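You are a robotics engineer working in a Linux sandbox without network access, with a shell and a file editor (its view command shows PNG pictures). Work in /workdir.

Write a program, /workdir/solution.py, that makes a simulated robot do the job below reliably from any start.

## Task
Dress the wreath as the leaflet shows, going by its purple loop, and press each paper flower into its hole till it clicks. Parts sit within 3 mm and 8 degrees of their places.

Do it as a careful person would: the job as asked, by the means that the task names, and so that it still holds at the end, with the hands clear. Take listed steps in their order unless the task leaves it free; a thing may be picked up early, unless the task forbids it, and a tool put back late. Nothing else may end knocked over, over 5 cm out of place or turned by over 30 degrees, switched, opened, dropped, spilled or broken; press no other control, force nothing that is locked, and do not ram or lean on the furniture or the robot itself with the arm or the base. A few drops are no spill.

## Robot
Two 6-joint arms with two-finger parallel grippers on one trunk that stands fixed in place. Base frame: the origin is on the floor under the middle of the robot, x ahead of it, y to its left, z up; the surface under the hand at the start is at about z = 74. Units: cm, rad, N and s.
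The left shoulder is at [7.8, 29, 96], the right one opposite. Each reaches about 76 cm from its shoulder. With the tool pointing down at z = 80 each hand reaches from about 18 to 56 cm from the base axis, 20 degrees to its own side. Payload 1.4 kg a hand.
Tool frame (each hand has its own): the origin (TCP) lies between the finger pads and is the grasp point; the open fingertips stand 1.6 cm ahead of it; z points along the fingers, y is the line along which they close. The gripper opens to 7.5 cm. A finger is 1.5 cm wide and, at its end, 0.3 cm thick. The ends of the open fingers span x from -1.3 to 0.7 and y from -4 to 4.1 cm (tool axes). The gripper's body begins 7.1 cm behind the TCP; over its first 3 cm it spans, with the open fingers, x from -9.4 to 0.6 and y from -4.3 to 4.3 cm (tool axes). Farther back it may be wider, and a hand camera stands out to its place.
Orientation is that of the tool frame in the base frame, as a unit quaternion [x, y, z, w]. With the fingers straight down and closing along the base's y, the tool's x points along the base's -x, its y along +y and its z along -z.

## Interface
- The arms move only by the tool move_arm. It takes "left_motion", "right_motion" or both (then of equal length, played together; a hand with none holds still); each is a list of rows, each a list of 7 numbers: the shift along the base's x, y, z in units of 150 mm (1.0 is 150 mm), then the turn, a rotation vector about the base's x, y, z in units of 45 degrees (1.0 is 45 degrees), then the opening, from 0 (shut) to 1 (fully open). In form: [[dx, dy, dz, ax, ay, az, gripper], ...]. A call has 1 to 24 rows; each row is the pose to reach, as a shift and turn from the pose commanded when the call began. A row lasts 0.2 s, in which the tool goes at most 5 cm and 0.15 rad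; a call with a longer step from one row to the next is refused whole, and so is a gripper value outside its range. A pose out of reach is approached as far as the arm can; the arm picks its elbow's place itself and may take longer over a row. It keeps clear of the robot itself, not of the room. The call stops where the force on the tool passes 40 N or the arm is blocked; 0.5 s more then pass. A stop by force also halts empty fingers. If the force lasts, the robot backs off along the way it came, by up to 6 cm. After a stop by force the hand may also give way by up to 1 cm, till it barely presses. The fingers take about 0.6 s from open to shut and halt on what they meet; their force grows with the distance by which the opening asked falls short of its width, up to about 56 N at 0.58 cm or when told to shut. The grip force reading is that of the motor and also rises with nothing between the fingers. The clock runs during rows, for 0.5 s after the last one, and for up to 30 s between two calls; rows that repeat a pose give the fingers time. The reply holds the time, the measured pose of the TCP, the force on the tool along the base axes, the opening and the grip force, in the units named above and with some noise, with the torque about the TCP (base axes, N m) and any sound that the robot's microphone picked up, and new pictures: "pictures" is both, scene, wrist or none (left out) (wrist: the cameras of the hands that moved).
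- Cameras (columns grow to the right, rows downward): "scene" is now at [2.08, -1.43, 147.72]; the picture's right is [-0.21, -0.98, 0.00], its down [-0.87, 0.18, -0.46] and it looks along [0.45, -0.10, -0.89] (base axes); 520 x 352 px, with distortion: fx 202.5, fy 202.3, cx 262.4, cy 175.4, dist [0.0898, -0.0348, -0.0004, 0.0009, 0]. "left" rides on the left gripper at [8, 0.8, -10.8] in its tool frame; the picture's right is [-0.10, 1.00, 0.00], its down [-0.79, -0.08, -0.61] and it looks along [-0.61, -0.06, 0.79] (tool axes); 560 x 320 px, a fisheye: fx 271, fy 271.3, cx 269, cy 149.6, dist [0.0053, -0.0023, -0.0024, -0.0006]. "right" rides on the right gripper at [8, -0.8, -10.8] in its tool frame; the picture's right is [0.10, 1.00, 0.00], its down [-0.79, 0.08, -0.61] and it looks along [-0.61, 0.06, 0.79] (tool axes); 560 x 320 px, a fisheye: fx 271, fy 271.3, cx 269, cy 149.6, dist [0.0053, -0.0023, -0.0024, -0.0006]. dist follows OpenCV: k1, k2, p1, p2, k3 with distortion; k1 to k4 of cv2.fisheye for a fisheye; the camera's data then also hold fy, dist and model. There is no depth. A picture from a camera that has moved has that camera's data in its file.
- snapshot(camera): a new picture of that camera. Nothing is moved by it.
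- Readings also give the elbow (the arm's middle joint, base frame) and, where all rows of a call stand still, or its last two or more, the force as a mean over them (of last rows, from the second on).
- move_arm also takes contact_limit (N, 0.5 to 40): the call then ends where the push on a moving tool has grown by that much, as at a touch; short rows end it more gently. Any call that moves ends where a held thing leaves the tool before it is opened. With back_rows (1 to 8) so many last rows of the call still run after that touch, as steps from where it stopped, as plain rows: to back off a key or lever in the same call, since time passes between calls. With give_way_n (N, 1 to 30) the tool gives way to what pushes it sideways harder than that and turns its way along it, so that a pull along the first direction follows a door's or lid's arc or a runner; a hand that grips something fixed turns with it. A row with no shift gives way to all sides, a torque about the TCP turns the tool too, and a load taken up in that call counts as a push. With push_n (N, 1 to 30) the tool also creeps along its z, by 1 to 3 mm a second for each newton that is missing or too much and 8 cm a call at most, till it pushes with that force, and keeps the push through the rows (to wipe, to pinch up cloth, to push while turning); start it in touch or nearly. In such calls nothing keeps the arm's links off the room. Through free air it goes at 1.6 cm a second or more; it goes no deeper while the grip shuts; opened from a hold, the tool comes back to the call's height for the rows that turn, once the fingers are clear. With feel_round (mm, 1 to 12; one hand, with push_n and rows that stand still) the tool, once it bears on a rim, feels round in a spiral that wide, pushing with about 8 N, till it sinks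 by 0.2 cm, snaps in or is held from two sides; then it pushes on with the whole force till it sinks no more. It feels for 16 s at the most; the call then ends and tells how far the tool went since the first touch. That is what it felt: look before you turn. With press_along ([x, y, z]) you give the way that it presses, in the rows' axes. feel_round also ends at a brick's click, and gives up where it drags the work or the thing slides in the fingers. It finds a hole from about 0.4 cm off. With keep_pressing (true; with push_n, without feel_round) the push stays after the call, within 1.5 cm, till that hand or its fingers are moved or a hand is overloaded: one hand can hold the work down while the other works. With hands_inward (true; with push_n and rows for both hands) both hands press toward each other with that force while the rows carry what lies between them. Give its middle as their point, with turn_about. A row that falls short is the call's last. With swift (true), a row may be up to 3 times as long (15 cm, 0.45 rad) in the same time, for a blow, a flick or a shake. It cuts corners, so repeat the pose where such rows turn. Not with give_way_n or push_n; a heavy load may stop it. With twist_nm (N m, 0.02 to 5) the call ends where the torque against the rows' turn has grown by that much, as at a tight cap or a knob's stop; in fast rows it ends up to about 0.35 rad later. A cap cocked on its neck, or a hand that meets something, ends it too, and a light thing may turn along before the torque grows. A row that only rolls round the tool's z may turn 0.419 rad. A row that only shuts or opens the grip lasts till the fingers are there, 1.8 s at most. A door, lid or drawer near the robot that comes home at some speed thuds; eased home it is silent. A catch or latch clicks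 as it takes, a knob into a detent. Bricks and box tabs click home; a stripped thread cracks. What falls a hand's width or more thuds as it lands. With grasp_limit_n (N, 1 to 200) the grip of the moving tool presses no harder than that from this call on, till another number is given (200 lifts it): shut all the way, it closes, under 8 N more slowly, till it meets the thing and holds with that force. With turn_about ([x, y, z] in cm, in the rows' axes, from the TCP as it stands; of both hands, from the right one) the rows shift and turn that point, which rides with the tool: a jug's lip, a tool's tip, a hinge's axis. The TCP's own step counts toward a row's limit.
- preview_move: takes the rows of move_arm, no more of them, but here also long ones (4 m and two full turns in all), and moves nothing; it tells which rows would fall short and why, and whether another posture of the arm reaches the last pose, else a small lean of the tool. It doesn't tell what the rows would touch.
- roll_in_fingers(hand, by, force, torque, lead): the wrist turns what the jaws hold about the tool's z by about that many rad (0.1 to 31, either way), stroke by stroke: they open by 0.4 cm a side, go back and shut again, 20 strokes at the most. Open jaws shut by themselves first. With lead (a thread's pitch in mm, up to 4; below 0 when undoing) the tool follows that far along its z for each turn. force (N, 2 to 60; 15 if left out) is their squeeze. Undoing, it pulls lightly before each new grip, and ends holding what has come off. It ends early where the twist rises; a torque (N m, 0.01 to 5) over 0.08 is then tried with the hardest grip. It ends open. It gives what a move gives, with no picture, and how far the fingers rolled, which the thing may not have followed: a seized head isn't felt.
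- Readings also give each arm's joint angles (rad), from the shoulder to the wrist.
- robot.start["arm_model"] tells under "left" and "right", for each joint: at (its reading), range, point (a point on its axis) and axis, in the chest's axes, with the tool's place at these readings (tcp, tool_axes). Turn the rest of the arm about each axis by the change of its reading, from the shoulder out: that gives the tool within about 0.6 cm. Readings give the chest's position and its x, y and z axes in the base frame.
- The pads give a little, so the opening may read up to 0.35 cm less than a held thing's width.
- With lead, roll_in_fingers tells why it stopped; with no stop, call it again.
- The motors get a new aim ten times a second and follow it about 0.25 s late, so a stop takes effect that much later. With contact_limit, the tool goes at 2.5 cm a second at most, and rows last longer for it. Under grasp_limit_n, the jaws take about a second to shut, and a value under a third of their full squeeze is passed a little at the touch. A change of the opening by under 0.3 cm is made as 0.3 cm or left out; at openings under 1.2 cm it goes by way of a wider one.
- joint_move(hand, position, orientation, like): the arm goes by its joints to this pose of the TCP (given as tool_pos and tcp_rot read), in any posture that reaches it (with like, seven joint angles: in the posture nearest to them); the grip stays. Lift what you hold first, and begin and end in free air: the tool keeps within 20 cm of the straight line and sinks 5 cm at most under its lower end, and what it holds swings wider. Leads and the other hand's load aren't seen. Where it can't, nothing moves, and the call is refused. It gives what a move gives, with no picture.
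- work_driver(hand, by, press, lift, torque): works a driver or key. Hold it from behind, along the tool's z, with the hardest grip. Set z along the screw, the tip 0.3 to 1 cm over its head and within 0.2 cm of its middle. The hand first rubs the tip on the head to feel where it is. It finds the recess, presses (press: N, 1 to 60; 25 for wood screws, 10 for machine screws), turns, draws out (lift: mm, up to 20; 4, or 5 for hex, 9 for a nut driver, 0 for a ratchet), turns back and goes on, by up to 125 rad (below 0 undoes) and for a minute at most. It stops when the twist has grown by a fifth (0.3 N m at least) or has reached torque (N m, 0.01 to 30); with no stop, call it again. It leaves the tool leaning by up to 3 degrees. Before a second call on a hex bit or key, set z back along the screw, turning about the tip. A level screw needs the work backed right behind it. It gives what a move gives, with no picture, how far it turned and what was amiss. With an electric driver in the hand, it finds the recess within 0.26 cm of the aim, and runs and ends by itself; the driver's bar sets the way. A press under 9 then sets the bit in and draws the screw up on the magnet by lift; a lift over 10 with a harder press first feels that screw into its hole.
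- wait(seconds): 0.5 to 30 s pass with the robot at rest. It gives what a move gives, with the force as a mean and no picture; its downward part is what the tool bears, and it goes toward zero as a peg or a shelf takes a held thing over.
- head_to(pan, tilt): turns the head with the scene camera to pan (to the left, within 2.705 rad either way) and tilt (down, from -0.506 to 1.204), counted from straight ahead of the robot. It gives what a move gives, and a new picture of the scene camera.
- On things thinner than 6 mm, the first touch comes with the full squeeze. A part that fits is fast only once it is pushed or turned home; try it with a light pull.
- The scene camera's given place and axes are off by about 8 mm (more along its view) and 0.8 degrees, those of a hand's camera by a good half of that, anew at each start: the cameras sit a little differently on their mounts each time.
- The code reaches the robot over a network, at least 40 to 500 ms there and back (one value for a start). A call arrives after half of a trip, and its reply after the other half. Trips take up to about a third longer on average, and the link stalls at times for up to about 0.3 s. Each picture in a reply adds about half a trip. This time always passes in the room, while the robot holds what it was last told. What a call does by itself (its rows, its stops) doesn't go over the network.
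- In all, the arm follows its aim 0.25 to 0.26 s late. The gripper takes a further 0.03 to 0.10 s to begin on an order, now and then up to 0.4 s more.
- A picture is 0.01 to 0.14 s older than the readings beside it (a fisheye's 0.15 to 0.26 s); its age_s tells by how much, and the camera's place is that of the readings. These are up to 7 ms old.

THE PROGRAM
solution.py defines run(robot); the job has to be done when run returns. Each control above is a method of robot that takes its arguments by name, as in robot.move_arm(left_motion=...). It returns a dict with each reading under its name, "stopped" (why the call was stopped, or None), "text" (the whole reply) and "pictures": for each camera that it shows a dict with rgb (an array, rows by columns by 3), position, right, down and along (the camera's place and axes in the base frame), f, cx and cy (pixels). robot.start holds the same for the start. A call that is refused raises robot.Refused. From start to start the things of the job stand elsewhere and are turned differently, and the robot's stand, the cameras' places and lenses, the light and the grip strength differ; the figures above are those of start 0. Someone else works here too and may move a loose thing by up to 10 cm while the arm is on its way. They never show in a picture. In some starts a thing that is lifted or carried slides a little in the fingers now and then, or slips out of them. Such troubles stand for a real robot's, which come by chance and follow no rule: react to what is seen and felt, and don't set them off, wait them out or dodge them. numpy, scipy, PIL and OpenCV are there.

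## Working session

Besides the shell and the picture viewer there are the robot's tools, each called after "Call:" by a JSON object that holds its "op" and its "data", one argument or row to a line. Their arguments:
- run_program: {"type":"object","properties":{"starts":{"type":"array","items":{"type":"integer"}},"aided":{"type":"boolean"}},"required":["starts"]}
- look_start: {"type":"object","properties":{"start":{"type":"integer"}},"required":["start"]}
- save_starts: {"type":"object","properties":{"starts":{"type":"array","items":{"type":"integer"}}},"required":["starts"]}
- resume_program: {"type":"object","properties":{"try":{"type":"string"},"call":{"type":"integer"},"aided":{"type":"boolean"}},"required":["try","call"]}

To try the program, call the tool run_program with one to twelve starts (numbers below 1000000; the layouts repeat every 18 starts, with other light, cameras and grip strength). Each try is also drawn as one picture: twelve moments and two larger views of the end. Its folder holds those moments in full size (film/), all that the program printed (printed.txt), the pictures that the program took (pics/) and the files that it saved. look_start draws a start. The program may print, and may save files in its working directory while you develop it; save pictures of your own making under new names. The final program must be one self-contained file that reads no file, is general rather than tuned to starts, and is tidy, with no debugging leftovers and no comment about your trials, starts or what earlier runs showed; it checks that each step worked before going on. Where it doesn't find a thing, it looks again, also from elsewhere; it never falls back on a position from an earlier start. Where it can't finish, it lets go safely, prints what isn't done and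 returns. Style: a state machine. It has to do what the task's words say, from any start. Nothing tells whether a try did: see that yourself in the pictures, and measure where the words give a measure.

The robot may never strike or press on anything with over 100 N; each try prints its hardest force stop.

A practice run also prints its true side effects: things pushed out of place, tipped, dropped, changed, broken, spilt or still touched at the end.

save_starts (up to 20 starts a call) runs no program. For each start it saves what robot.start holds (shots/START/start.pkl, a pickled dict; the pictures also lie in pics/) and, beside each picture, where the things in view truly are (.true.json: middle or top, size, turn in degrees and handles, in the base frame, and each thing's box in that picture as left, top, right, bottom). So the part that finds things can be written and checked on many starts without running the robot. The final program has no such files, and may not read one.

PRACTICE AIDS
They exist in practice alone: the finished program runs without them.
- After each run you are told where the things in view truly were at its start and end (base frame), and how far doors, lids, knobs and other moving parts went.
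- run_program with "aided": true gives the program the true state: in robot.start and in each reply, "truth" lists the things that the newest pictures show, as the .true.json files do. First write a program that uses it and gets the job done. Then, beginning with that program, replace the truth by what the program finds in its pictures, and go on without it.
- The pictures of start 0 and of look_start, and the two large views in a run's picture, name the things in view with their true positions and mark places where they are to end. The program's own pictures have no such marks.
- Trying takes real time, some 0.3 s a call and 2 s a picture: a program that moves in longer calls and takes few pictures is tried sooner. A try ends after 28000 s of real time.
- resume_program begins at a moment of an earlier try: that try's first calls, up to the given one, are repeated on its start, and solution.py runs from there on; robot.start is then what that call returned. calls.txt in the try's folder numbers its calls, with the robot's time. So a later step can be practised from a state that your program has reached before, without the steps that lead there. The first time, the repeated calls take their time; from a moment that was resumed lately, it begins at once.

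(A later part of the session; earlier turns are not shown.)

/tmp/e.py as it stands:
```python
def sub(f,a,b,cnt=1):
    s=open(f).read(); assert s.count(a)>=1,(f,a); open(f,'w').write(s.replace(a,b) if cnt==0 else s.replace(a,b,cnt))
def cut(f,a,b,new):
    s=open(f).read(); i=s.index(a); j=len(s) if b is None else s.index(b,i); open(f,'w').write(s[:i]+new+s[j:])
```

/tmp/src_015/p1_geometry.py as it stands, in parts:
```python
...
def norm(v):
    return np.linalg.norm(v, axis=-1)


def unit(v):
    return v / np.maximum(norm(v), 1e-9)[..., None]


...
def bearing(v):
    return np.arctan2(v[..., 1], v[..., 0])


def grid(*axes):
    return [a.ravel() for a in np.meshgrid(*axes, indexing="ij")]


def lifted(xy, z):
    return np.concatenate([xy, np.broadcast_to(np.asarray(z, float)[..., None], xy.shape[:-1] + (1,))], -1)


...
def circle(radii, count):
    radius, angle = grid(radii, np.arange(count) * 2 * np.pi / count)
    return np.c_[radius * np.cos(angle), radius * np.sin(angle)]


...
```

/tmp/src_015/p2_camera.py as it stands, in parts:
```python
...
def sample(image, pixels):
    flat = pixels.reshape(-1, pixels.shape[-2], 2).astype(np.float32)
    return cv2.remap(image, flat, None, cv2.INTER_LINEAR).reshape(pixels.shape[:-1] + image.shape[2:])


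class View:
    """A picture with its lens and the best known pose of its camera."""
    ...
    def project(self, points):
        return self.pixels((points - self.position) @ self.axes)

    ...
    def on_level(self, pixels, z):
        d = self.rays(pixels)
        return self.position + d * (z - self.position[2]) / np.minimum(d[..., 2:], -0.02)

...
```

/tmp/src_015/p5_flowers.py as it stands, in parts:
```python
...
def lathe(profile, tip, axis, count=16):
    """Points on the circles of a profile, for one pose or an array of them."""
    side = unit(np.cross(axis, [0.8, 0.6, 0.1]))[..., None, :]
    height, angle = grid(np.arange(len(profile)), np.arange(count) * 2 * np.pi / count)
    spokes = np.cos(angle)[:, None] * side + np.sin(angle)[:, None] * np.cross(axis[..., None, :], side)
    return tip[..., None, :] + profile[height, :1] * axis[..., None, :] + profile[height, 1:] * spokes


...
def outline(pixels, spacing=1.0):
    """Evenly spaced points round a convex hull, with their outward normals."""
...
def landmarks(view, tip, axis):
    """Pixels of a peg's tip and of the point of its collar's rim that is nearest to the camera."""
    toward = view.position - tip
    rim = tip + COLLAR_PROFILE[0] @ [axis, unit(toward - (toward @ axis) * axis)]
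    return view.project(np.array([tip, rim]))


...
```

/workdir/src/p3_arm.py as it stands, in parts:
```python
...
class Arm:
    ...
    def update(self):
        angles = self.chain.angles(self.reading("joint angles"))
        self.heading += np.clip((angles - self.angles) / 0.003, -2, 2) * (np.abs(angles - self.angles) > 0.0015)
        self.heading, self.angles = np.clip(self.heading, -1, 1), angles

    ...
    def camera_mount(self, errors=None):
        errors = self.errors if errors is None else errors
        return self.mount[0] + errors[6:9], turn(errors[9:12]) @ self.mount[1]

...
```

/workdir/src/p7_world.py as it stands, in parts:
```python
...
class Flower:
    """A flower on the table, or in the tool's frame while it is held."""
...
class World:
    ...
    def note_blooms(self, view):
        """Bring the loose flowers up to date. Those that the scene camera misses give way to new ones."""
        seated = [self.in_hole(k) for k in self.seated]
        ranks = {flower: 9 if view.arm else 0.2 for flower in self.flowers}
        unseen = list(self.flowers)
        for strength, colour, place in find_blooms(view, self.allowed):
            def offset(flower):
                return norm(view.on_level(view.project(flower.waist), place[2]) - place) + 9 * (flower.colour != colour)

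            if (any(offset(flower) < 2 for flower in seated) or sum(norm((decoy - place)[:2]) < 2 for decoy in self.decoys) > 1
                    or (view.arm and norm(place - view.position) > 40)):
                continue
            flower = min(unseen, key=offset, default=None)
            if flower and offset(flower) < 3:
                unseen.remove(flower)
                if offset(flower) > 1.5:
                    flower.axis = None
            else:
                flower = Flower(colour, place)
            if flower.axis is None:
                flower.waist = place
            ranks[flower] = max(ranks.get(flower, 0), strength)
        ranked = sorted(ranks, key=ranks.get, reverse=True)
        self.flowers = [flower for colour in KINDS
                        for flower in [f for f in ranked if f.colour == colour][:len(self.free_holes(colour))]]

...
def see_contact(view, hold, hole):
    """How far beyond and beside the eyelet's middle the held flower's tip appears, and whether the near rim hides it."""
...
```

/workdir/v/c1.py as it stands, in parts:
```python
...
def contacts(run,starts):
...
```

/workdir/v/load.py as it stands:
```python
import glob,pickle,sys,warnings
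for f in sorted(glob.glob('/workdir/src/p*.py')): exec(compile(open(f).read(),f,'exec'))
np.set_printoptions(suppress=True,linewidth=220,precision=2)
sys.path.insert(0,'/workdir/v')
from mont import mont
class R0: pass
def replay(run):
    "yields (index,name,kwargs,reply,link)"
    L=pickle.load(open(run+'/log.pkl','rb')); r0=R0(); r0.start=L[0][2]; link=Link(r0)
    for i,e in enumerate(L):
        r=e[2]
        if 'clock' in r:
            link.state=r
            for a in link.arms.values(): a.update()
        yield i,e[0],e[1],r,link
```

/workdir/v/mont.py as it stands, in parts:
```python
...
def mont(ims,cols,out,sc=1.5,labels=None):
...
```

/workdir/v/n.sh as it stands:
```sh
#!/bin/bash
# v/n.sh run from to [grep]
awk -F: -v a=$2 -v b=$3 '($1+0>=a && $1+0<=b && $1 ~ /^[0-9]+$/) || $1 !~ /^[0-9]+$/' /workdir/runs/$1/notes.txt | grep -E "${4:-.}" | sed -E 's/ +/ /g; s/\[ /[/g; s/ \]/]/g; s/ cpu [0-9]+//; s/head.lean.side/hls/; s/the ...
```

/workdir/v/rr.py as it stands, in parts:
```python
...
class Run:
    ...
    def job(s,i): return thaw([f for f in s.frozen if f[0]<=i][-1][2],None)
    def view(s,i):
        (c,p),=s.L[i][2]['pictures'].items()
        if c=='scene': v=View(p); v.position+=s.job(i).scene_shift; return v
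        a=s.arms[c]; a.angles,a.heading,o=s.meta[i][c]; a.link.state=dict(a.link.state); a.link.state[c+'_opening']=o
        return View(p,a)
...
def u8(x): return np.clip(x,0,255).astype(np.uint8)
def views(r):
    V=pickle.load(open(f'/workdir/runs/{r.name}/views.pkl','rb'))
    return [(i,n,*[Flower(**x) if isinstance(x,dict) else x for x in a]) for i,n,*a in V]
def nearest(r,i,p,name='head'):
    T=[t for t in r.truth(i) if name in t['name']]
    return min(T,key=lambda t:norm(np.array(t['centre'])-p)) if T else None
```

```bash
cd /workdir; cat > v/d2.py <<'E'
exec(open('/workdir/v/rr.py').read())
class A:
    def __init__(s,p): s.p=p
    def pose(s): return s.p
def load():
    C=pickle.load(open('/workdir/v/contacts.pkl','rb'))
    for c in C:
        v=View.__new__(View); v.__dict__.update(c['view']); v.rgb=v.rgb.astype(np.float32); v.arm=A(c['pose']); c['view']=v; c['hold']=Flower(**c['hold'])
    return [c for c in C if c['s']!='016/14']
def greenness(rgb):
    r,g=rgb[...,0],rgb[...,1]
    return np.clip((g-r)/(g+r+10)/0.1,0,1)
def see2(view, hold, hole):
    p, R = view.arm.pose()
    tip, axis, frame = p + R @ hold.tip, R @ hold.axis, rot(2, bearing(hole - view.position))
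    beside = np.ones(view.rgb.shape[:2], np.float32)
    for profile in (PEG_PROFILE + [-0.05, 0.06], np.vstack([PEG_PROFILE[2:] + [0, 0.06], COLLAR_PROFILE]), CALYX_PROFILE):
        cv2.fillConvexPoly(beside, cv2.convexHull(view.project(lathe(profile, tip, axis)).round().astype(np.int32)), 0)
    patch = np.dstack(np.meshgrid(*[np.linspace(-1.5, 1.5, 101)] * 2))
    pixels, radius = view.project(hole + lifted(patch, 0) @ frame.T), norm(patch)
    green=greenness(view.rgb)
    fit = cv2.filter2D(sample((0.5-green)*beside,pixels), -1, (radius < EYELET_WIDTH/2).astype(np.float32), borderType=cv2.BORDER_CONSTANT)
    middle = patch[radius < 0.8][fit[radius < 0.8].argmax()]
    ahead, aside = ((view.on_level(view.project(tip), hole[2]) - hole) @ frame)[:2] - middle
    g=sample(green,view.project(tip+np.linspace(0,1,11)[:,None]*axis))
    return ahead, aside, g, middle, fit[radius<0.8].max()/(radius<0.65).sum()
if __name__=='__main__':
    C=load(); C.sort(key=lambda c:-c['z'])
    for c in C:
        c['old']=see_contact(c['view'],c['hold'],c['hole']); c['new']=see2(c['view'],c['hold'],c['hole'])
    D=np.array([np.array(c['new'][:2])-c['old'][:2] for c in C]); print(np.percentile(D,[5,25,50,75,95],axis=0).T)
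    for lo,hi in((-.12,.5),(-.32,-.12),(-.52,-.32),(-.62,-.52),(-.72,-.62),(-.87,-.72),(-2,-.87)):
        S=[c for c in C if lo<c['z']<=hi]; G=np.array([c['new'][2] for c in S]); a=np.array([c['new'][0] for c in S])
        print(lo,hi,len(S),'ahead',np.percentile(a,[0,10,50,90,100]),'\n  green med',np.median(G,0),'\n  min',G.min(0),'\n  max',G.max(0))
    S=[c for c,d in zip(C,D) if norm(d)>.3]; print(len(S))
    ims=[];lab=[]
    for c in S[:32]:
        v=c['view']; p,M=c['pose']; h=c['hold']; tip=p+M@h.tip; size=50; z=3.7
        x,y=v.project(tip+.3*M@h.axis).round().astype(int)-size//2
        im=cv2.warpAffine(u8(v.rgb[...,::-1]*1.15),np.array([[z,0,-x*z+(z-1)/2],[0,z,-y*z+(z-1)/2]]),(int(size*z),)*2,flags=cv2.INTER_CUBIC)
        F=rot(2,bearing(c['hole']-v.position)); t=v.on_level(v.project(tip),c['hole'][2])
        for k,col in(('old',(0,0,255)),('new',(255,255,0))):
            m=t-F@np.r_[c[k][:2],0]; q=((v.project(m+lifted(circle([.65],24),0))-[x,y])*z+(z-1)/2).astype(np.int32); cv2.polylines(im,[q],True,col,1)
        ims.append(im); lab.append(f"{c['s'][1:]}/{c['i']} z{c['z']:.1f}")
    mont(ims,8,'/workdir/v/a.png',1,lab)
E
python3 v/d2.py
```

```text
[[-0.13  0.04  0.06  0.09  0.61]
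 [-0.24 -0.02 -0.    0.02  0.12]]
-0.12 0.5 91 ahead [-1.1  -0.56  0.41  1.01  1.52] 
  green med [0. 0. 0. 0. 0. 0. 0. 0. 0. 0. 0.] 
  min [0. 0. 0. 0. 0. 0. 0. 0. 0. 0. 0.] 
  max [0.69 0.02 0.05 0.08 0.   0.   0.   0.   0.   0.   0.33]
-0.32 -0.12 45 ahead [-0.71 -0.58 -0.37  0.05  0.31] 
  green med [0. 0. 0. 0. 0. 0. 0. 0. 0. 0. 0.] 
  min [0. 0. 0. 0. 0. 0. 0. 0. 0. 0. 0.] 
  max [0.47 0.01 0.   0.   0.   0.   0.   0.   0.   0.   0.36]
-0.52 -0.32 32 ahead [-1.69 -1.   -0.57 -0.4  -0.27] 
  green med [0.07 0.   0.   0.   0.   0.   0.   0.   0.   0.   0.  ] 
  min [0. 0. 0. 0. 0. 0. 0. 0. 0. 0. 0.] 
  max [1. 1. 1. 1. 1. 1. 1. 1. 1. 1. 1.]
-0.62 -0.52 13 ahead [-1.64 -1.08 -0.79 -0.66 -0.66] 
  green med [0.97 0.42 0.   0.   0.   0.   0.   0.   0.   0.   0.  ] 
  min [0.32 0.   0.   0.   0.   0.   0.   0.   0.   0.   0.  ] 
  max [1.   1.   1.   1.   0.79 0.08 0.   0.   0.   0.   0.01]
-0.72 -0.62 24 ahead [-1.43 -1.21 -1.   -0.83 -0.73] 
  green med [1.   0.98 0.46 0.   0.   0.   0.   0.   0.   0.   0.  ] 
  min [0.8  0.11 0.   0.   0.   0.   0.   0.   0.   0.   0.  ] 
  max [1.   1.   1.   1.   0.6  0.   0.   0.   0.   0.   0.06]
-0.87 -0.72 26 ahead [-1.41 -1.22 -1.08 -0.83  0.04] 
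  green med [1.   1.   0.93 0.28 0.   0.   0.   0.   0.   0.   0.  ] 
  min [0. 0. 0. 0. 0. 0. 0. 0. 0. 0. 0.] 
  max [1.   1.   1.   1.   0.69 0.01 0.   0.   0.   0.   0.8 ]
-2 -0.87 32 ahead [-2.59 -1.85 -1.32 -1.07 -0.94] 
  green med [1.   1.   1.   1.   0.94 0.39 0.   0.   0.   0.   0.  ] 
  min [0.99 0.86 0.25 0.   0.   0.   0.   0.   0.   0.   0.  ] 
  max [1.   1.   1.   1.   1.   1.   1.   1.   0.86 0.04 0.03]
28
```

View /workdir/v/a.png

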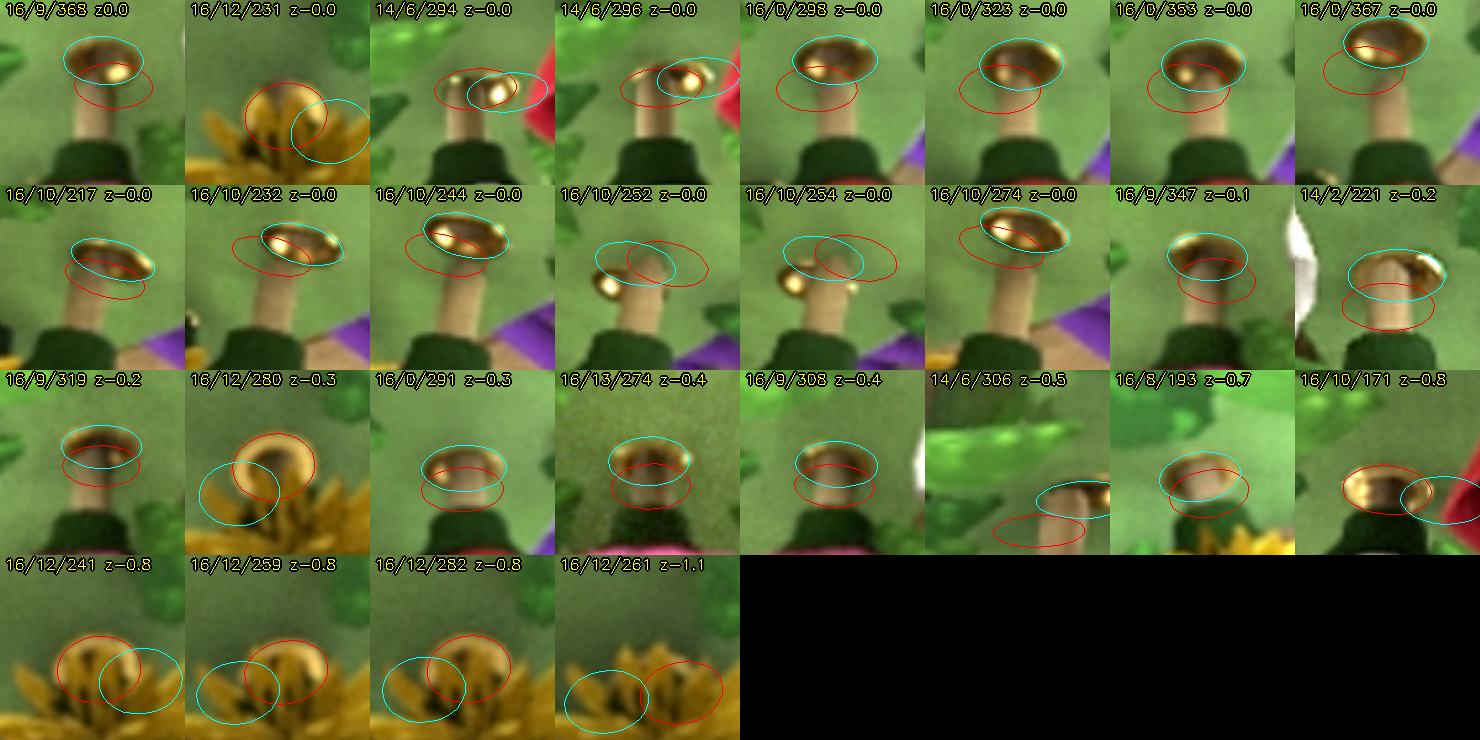

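```bash
cd /workdir; python3 - <<'E'
exec(open('/tmp/e.py').read())
sub('v/d2.py',"""(radius < EYELET_WIDTH/2).astype(np.float32), borderType=cv2.BORDER_CONSTANT)
    middle = patch[radius < 0.8][fit[radius < 0.8].argmax()]""","""(2.0*(radius < EYELET_WIDTH/2)-(radius<0.92)).astype(np.float32), borderType=cv2.BORDER_CONSTANT)/(radius<0.65).sum()
    middle = patch.reshape(-1,2)[(fit-0.3*radius**2).argmax()]""")
sub('v/d2.py',"fit[radius<0.8].max()/(radius<0.65).sum()","fit[radius<0.8].max()")
sub('v/d2.py',"    for lo,hi in","    print('middle',np.percentile([c['new'][3] for c in C],[0,5,25,50,75,95,100],axis=0).T,'fit',np.percentile([c['new'][4] for c in C],[0,2,5,25,50,75,100]))\n    for lo,hi in")
sub('v/d2.py',",'\\n  green med',np.median(G,0),'\\n  min',G.min(0),'\\n  max',G.max(0))",")")
sub('v/d2.py',"if norm(d)>.3]","if norm(d)>.3 or c['new'][4]<.2]")
E
python3 v/d2.py
```

```text
[[-0.04  0.07  0.1   0.14  0.65]
 [-0.1  -0.02 -0.    0.02  0.12]]
middle [[-0.84 -0.36 -0.18 -0.12 -0.03  0.09  0.93]
 [-0.63 -0.15 -0.06  0.    0.03  0.15  0.36]] fit [0.14 0.25 0.26 0.33 0.44 0.54 0.86]
-0.12 0.5 91 ahead [-0.83 -0.5   0.42  1.02  1.49]
-0.32 -0.12 45 ahead [-0.59 -0.52 -0.32  0.08  0.34]
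-0.52 -0.32 32 ahead [-1.6  -1.   -0.54 -0.37 -0.24]
-0.62 -0.52 13 ahead [-1.58 -1.04 -0.76 -0.61 -0.6 ]
-0.72 -0.62 24 ahead [-1.37 -1.2  -0.96 -0.77 -0.64]
-0.87 -0.72 26 ahead [-1.41 -1.19 -1.02 -0.43  0.1 ]
-2 -0.87 32 ahead [-2.59 -1.71 -1.27 -1.01 -0.52]
25
```

View /workdir/v/a.png

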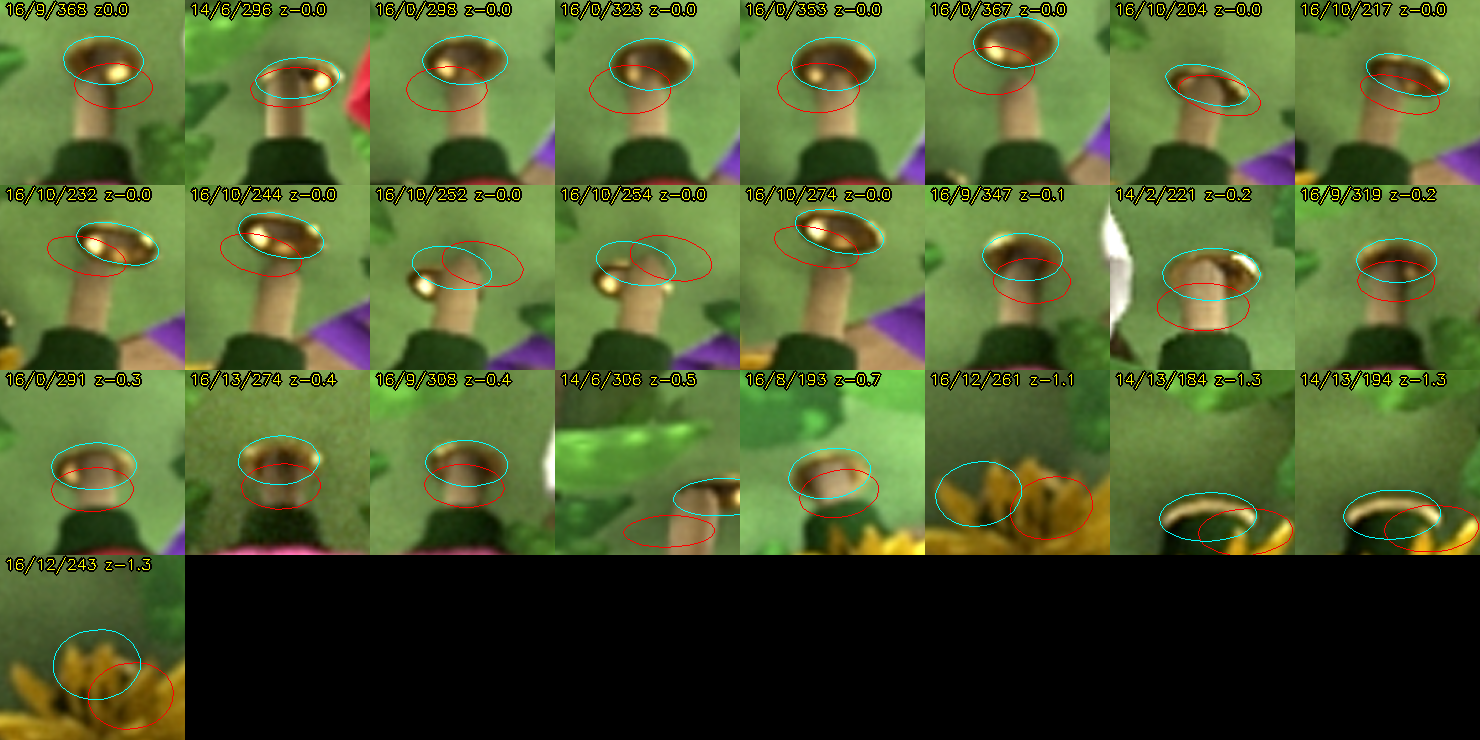

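```bash
cd /workdir; W=150 v/n.sh 016_start11 131 190 'peg|contact|hold|land|!!'; echo; W=150 v/n.sh 016_start9 88 135 'peg|contact|hold|land|!!'; echo; W=150 v/n.sh 016_start5 192 240 'peg|contact|hold|land|!!';  echo; W=150 v/n.sh 016_start0 104 115 'peg|contact|hold|land|!!|eyel|LAY'; W=150 v/n.sh 016_start11 274 290 'peg|contact|hold|land|!!|eyel|LAY'
```

```text
134: peg [-0.2 -0.2 0. -0.5] 0.31 None None] t1
134: hold waist [-0.03 0. 0.9] slant 38 skew -1 tip [1.93 0.07 3.37] -> waist [-0.15 -0. 0.94] slant 39 skew -1 tip [1.84 0.03 3.38] o 3.69 tilt 1 [56
136: peg [0.3 2.2 -1.5 -1.] 0.37 None None] t2
136: hold waist [-0.15 -0. 0.94] slant 39 skew -1 tip [1.84 0.03 3.38] -> waist [-0.22 0.01 1.01] slant 40 skew -3 tip [1.79 0.16 3.43] o 3.69 tilt 2 
138: peg [-3.5 0.3 -1.5 -0.5] 0.54 waist [-0.2 0.03 1.02] slant 39 skew 2 tip [1.78 -0.05 3.47] tilt 4] t3
145: land 7 [0.6 -0.4]
152: contact IN spot [-0.37 0.06] believed [-0.11 0.06 -0.35] level -0.02 true z -0.3] t2
154: contact IN spot [-0.46 -0.] believed [-0. 0.03 -0.32] level -0.02 true z -0.3] t2
157: peg [-1.4 -4.4 0. -0.5] 0.54 waist [-0.17 0.06 1.04] slant 49 skew 2 tip [2.21 -0.08 3.1] tilt 10] t1
159: peg [1.1 -0.8 0.5 0.5] 0.53 waist [-0.18 0.05 1.03] slant 52 skew 1 tip [2.3 -0.01 2.97] tilt 4 t11
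165: land 6 [-0.9 -1.9]
171: contact out spot [0.16 -0.06] believed [0.02 -0.01 -0.] level -0.18 true z -0.0 t11
173: contact out spot [0.22 -0.09] believed [0.05 -0.02 0.06] level -0.18 true z -0.0 t11
176: peg [1. 2.9 0. 0.5] 0.44 waist [-0.22 0.03 1.01] slant 45 skew 0 tip [2.01 0.02 3.24] tilt 7 t13
178: peg [0.1 -2.5 0. -0.5] 0.55 waist [-0.18 0.02 1.02] slant 50 skew 0 tip [2.25 0.05 3.03] tilt 5] t7
180: peg [0. 1. 0. 0.5] 0.55 waist [-0.2 0.02 1.01] slant 49 skew 0 tip [2.16 0.04 3.09] tilt 1 t12
189: land 7 [-3. 2.]

88: hold waist [-0.03 -0. 0.69] slant 32 skew -5 tip [1.87 0.34 3.73] -> waist [-0.07 -0.02 0.7] slant 29 skew -10 tip [1.67 0.63 3.79] o 3.62 tilt 62
90: peg [-4.3 -4. -1. -3.5] 0.38 None None] t4
90: hold waist [-0.07 -0.02 0.7] slant 29 skew -10 tip [1.67 0.63 3.79] -> waist [-0.14 -0. 0.52] slant 29 skew -12 tip [1.55 0.73 3.61] o 3.62 tilt 2
92: peg [-3.1 -3.6 -1. -3.5] 0.77 waist [-0.05 0.04 0.57] slant 30 skew -8 tip [1.75 0.52 3.65] tilt 5] t6
96: contact out spot [0.25 -0.03] believed [0.09 0.07 0.11] level -0.19 true z -0.15] t6
98: contact out spot [0.17 -0.02] believed [0.09 0.13 0.08] level -0.19 true z -0.15] t6
101: peg [-0.3 -0.8 0. -1.] 0.79 waist [-0.02 0.05 0.59] slant 31 skew -7 tip [1.8 0.5 3.66] tilt 1] t3
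108: contact IN spot [-0.1 -0.04] believed [-0.06 -0.04 -0.21] level -0.07 true z -0.25] t4
110: contact IN spot [-0.18 -0.04] believed [-0.1 -0.02 -0.26] level -0.07 true z -0.25] t4
113: peg [-0.1 -0.1 0.5 -0.5] 0.81 waist [0. 0.07 0.6] slant 30 skew -7 tip [1.79 0.5 3.69] tilt 1] t3
117: contact IN spot [-0.09 -0.04] believed [-0.08 -0.05 -0.22] level -0.1 true z -0.25] t4
119: contact IN spot [-0.16 -0.02] believed [-0.05 0. -0.21] level -0.1 true z -0.25] t4
122: peg [0.2 0. 0. 0.] 0.81 waist [0. 0.07 0.6] slant 30 skew -7 tip [1.79 0.51 3.69] tilt 0] t3
129: contact IN spot [-1.01 -0.04] believed [-0.14 -0.07 -0.68] level -0.11 true z -0.75] t5
132: !! move_arm ['heard: snap']

192: hold waist [-0.01 -0. 0.64] slant 32 skew 0 tip [1.83 -0.02 3.61] -> waist [-0.02 -0.04 0.68] slant 29 skew 2 tip [1.66 -0.14 3.74] o 4.55 tilt 3
194: hold waist [-0.02 -0.04 0.68] slant 29 skew 2 tip [1.66 -0.14 3.74] -> waist [-0.02 0.05 0.72] slant 29 skew 6 tip [1.65 -0.3 3.77] o 4.55 tilt 4
196: peg [0.7 -0.5 0.5 -0.5] 0.71 waist [-0.01 0.04 0.73] slant 29 skew 5 tip [1.69 -0.26 3.77] tilt 1] t2
203: land 7 [3.2 -0.]
207: contact IN spot [-0.44 -0.09] believed [-0.01 -0.04 -0.36] level -0.24 true z -0.2] t3
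209: contact IN spot [-0.46 -0.09] believed [0.09 -0.02 -0.45] level -0.24 true z -0.3] t2
212: peg [-0. -0. -0.5 0.] 0.76 waist [-0.01 0.02 0.73] slant 29 skew 5 tip [1.7 -0.27 3.77] tilt 0] t1
217: contact IN spot [-0.03 -0.09] believed [-0.07 -0.01 0.1] level -0.62 true z -0.2] t2
219: contact IN spot [-0.2 -0.06] believed [-0.19 0.07 -0.02] level -0.62 true z -0.3] t2
222: peg [-0.2 0. 0. 0.] 0.74 waist [-0.01 0.03 0.73] slant 29 skew 5 tip [1.69 -0.28 3.77] tilt 0] t1
227: contact out spot [0.37 0.04] believed [0.03 -0.08 0.16] level -0.59 true z 0.0] t3
230: peg [0.2 -0. 0. 0.] 0.72 waist [-0.01 0.02 0.73] slant 29 skew 5 tip [1.7 -0.27 3.77] tilt 0] t2
234: contact IN spot [-0.5 0.01] believed [0.07 -0.07 -0.42] level -0.3 true z -0.4] t3
236: contact IN spot [-1.08 0.01] believed [0.04 -0.07 -0.97] level -0.3 true z -0.9] t3
239: !! move_arm ['heard: snap']

109: hold waist [0.06 -0. 1.22] slant 34 skew -3 tip [2.09 0.21 4.18] -> waist [0.16 0.08 1.23] slant 35 skew -1 tip [2.23 0.14 4.17] o 3.58 tilt 63 [
111: hold waist [0.16 0.08 1.23] slant 35 skew -1 tip [2.23 0.14 4.17] -> waist [0.16 0. 1.22] slant 37 skew -4 tip [2.32 0.28 4.09] o 3.58 tilt 4 [39
113: eyelets [-0.05 0.02 0.] ring [38.1 -12.05 0.02] moved [0.14 0.34 -0.] true [38.2 -11.93 0.03]
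113: peg [10.6 4.2 7.5 -1.] 0.28 None None] t1
114: LAY_DOWN clock 243.4 right red [23.9 -54.5 75.8] t63 az52 tries 0.25 hole 3
279: hold waist [0.05 -0. 0.63] slant 38 skew 0 tip [2. -0.02 3.11] -> waist [-0.25 0.01 0.63] slant 45 skew 6 tip [1.97 -0.32 2.83] o 3.66 tilt 9 [67
281: hold waist [-0.25 0.01 0.63] slant 45 skew 6 tip [1.97 -0.32 2.83] -> waist [-0.3 0. 0.7] slant 44 skew 6 tip [1.88 -0.33 2.94] o 3.66 tilt 1 [37
283: eyelets [-0. 0.04 0.] ring [47.46 7.05 -0.] moved [-0.03 0.07 -0.01] true [47.6 7.1 0.]
283: peg [-2.5 -3. 0.5 -0.5] 0.45 waist [-0.26 0.07 0.72] slant 52 skew 9 tip [2.21 -0.42 2.62] tilt 9] t6
285: eyelets [-0.03 0.02 0.] ring [47.35 7.02 -0.01] moved [-0.1 -0.03 -0.01] true [47.6 7.1 0.]
285: peg [-0.4 3.1 0.5 -0.5] 0.34 waist [-0.26 0.13 0.73] slant 44 skew 11 tip [1.9 -0.49 2.94] tilt 8] t5
287: eyelets [-0.02 0.1 0.] ring [47.51 6.8 -0.01] moved [0.16 -0.22 0.] true [47.6 7.1 0.]
287: peg [-0.2 3.8 0.5 0.] 0.3 None None] t3
288: LAY_DOWN clock 567.2 left yellow [67.4 29.8 76.9] t0 az0 tries 0.25 hole 8
```

```bash
cd /workdir; python3 v/show.py 6 70 016_start11:134,136,138,152,157,159,176,178,279,283,285,287 016_start0:109,111,113 016_start9:108,110,129 016_start5:207,209,217,219,234,236
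```

```text
(no output)
```

View /workdir/v/a.png

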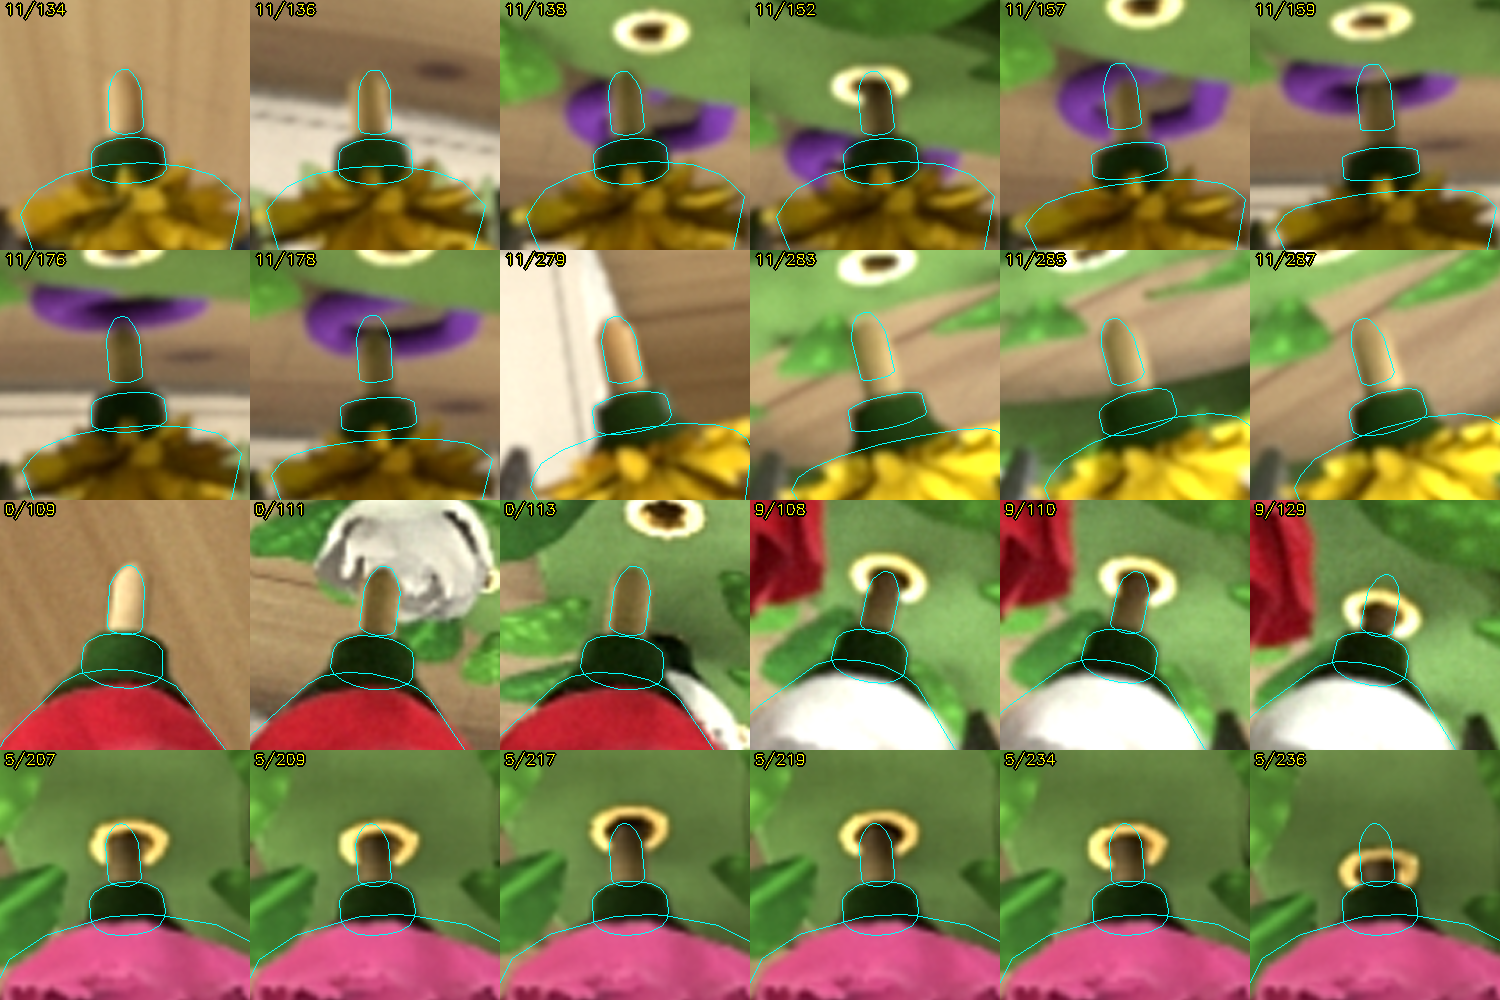

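```bash
cd /workdir; cat > v/d3.py <<'E'
exec(open('/workdir/v/rr.py').read())
# sequences of peg views, one for each take
out=[]
for name in sorted(n.split('/')[-1] for n in glob.glob('runs/01[46]_start*')):
    if name=='016_start14': continue
    r=Run(name); V=views(r); takes=[f[0] for f in r.frozen if f[1]=='take']; cur=None; touched=False
    for x in V:
        i=x[0]; t=max(k for k in takes if k<=i)
        if t!=cur: cur=t; out.append([])
        if x[1]=='contact': touched=True; continue
        v=r.view(i); pose=v.arm.pose(); tr_=nearest(r,i,pose[0]); v.clear
        d={k:v.__dict__[k] for k in('rgb','focal','centre','dist','fisheye','position','axes','clear')}; d['rgb']=d['rgb'].astype(np.float16); d['clear']=d['clear'].astype(np.uint8)
        st=[f[1] for f in r.frozen if f[0]<i][-1]
        out[-1].append(dict(s=name[1:3]+'/'+name[9:],i=i,state=st,touched=touched,view=d,pose=pose,mount=v.arm.camera_mount(),hold=x[2].__dict__,before=r.job(i-1).hold.__dict__ if r.job(i-1).hold else None,after=x[3] and x[3].__dict__,tilt=tr_ and tr_['tilt'])); touched=False
out=[s for s in out if any(c['state']=='thread' for c in s)]
pickle.dump(out,open('v/pegs.pkl','wb')); print(len(out),sum(map(len,out)))
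E
time python3 v/d3.py; ls -la v/pegs.pkl
```

```text
85 381
-rw-r--r-- 1 agent agent 478401803 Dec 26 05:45 v/pegs.pkl
real	0m12.959s
user	0m10.054s
sys	0m2.821s
```

```bash
cd /workdir; cat > v/d4.py <<'E'
exec(open('/workdir/v/rr.py').read())
class A:
    def __init__(s,p,m): s.p=p; s.m=m
    def pose(s): return s.p
    def camera_mount(s): return s.m
def load():
    S=pickle.load(open('/workdir/v/pegs.pkl','rb'))
    for s in S:
        for c in s:
            v=View.__new__(View); v.__dict__.update(c['view']); v.rgb=v.rgb.astype(np.float32); v.arm=A(c['pose'],c['mount']); c['view']=v
            for k in('hold','before','after'): c[k]=c[k] and Flower(**c[k])
    return S
def locate2(views, tip, axis, reach=8, W3=6, WI=0.15, PS=0.002):
    view=views[-1]
    end, rim = landmarks(view, tip, axis)
    up = unit(rim - end)
    def features(view):
        r, g, b = cv2.split(cv2.GaussianBlur(view.rgb, (0, 0), 0.6))
        return np.dstack([np.sqrt(r + g + b) / 5, 10 * (g - r) / (g + r + 20), W3*(g-b)/(g+b+20)])
    def edges(profile):
        points, normals = outline(view.project(lathe(profile, tip, axis)))
        lower = normals @ up < 0.3
        return points[lower], normals[lower]
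    def steps(image, points, normals):
        return sample(image, points + normals) - sample(image, points - normals)
    images=[features(v) for v in views]
    points, normals = edges(COLLAR_PROFILE)
    shifts = np.stack(grid(*[np.arange(-reach, reach + 0.1, 0.5)] * 2), -1)
    fits=np.array([np.tanh(steps(image,points + shifts[:, None], normals)[..., 0]).mean(1) for image in images])-PS*norm(shifts)**2
    found=shifts[fits.argmax(1)]; same=norm(found-found[-1])<1.2
    shift=shifts[fits[same].mean(0).argmax()]
    points, normals = edges(PEG_PROFILE)
    share = np.clip((rim - points) @ up / (norm(rim - end) - 3), 0, 1)[:, None]
    across, swing, along = grid(np.arange(-1.5, 1.6, 0.5), np.arange(-3, 3.1, 0.25), np.arange(-7, 5.1, 0.25))
    side = up[::-1] * [1, -1]
    moved = points + shift + (across[:, None, None] + swing[:, None, None] * share) * side + along[:, None, None] * share * up
    each=[]
    for image,ok in zip(images,same):
        if ok:
            st=np.tanh(norm(steps(image,moved, normals))).mean(1)
            if WI:
                inner=sample(image[...,1:],moved-1.5*normals); st=st-WI*np.tanh(norm(inner-np.median(inner,1,keepdims=True))).mean(1)*4
            each.append(st)
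    strength=np.mean(each,0)
    best = np.argmax(strength - 0.01 * across ** 2 - 0.002 * swing ** 2 - 0.0005 * along ** 2)
    return np.array([end + (across[best] + swing[best]) * side + along[best] * up, rim]) + shift, strength[best], same.sum()
def world_pose(c,h): p,M=c['pose']; return p+M@h.tip,M@h.axis
if __name__=='__main__':
    S=load(); res={}
    V={'old':dict(W3=0,WI=0,PS=0,n=1),'b':dict(W3=6,WI=0,n=1),'bi':dict(W3=6,WI=.15,n=1),'m':dict(W3=0,WI=0,n=4),'mbi':dict(W3=6,WI=.15,n=4)}
    for k,o in V.items():
        o=dict(o); n=o.pop('n')
        for s in S:
            for j,c in enumerate(s): c[k]=locate2([x['view'] for x in s[max(0,j-n+1):j+1]],*world_pose(c,c['hold']),**o)
    pickle.dump([[{k:c[k] for k in V} for c in s] for s in S],open('v/d4.pkl','wb'))
    for k in V:
        d=np.array([ (b[k][0][0]-b[k][0][1])-(a[k][0][0]-a[k][0][1]) for s in S for a,b in zip(s,s[1:]) if b['state']=='thread' and a['state']!='carry'])
        e=np.array([b[k][0][0]-b['mbi'][0][0] for s in S for b in s if b['state']=='thread'])
        print(k,len(d),'jump',np.percentile(norm(d),[50,80,90,95,100]),'vs mbi',np.percentile(norm(e),[50,80,90,95,100]),'strength',np.percentile([b[k][1] for s in S for b in s if b['state']=='thread'],[0,2,10,50]))
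E
time python3 v/d4.py
```

```text
old 209 jump [0.92 2.04 3.2  4.11 7.17] vs mbi [ 0.79  1.75  2.95  4.58 12.36] strength [0.28 0.42 0.54 0.72]
b 209 jump [0.88 1.85 3.02 3.6  6.39] vs mbi [0.75 1.32 2.5  3.8  6.02] strength [0.35 0.5  0.64 0.75]
bi 209 jump [0.88 1.71 2.47 3.09 8.81] vs mbi [0.5  1.03 1.45 2.02 5.74] strength [0.27 0.35 0.48 0.62]
m 209 jump [0.55 1.12 1.86 2.78 7.29] vs mbi [0.56 1.   1.37 2.4  7.11] strength [0.33 0.41 0.48 0.63]
mbi 209 jump [0.56 1.03 1.94 2.97 6.69] vs mbi [0. 0. 0. 0. 0.] strength [0.28 0.33 0.41 0.53]
real	2m35.827s
user	2m30.517s
sys	0m25.743s
```

```bash
cd /workdir; cat > v/d5.py <<'E'
exec(open('/workdir/v/d4.py').read().split("if __name")[0])
S=load(); D=pickle.load(open('v/d4.pkl','rb')); ims=[];lab=[]
for s,d in zip(S,D):
    for c,r in zip(s,d):
        if c['state']!='thread': continue
        T=np.array([r[k][0][0] for k in('old','m','bi','mbi')])
        if norm(T-T[-1]).max()>2.3:
            v=c['view']; size=44; z=3.8; x,y=(r['mbi'][0].mean(0)).round().astype(int)-size//2
            im=cv2.warpAffine(u8(v.rgb[...,::-1]*1.2),np.array([[z,0,-x*z+(z-1)/2],[0,z,-y*z+(z-1)/2]]),(int(size*z),)*2,flags=cv2.INTER_CUBIC)
            for k,col,dx in(('old',(0,0,255),-14),('m',(255,0,255),-7),('bi',(0,255,255),7),('mbi',(255,255,0),0)):
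                for q in r[k][0]:
                    q=((q-[x,y])*z+(z-1)/2).round().astype(int); cv2.circle(im,tuple(map(int,q)),2,col,-1)
            ims.append(im); lab.append(f"{c['s']}/{c['i']} n{r['mbi'][2]}")
print(len(ims)); mont(ims[:45],9,'/workdir/v/a.png',1,lab[:45])
E
python3 v/d5.py
```

```text
30
```

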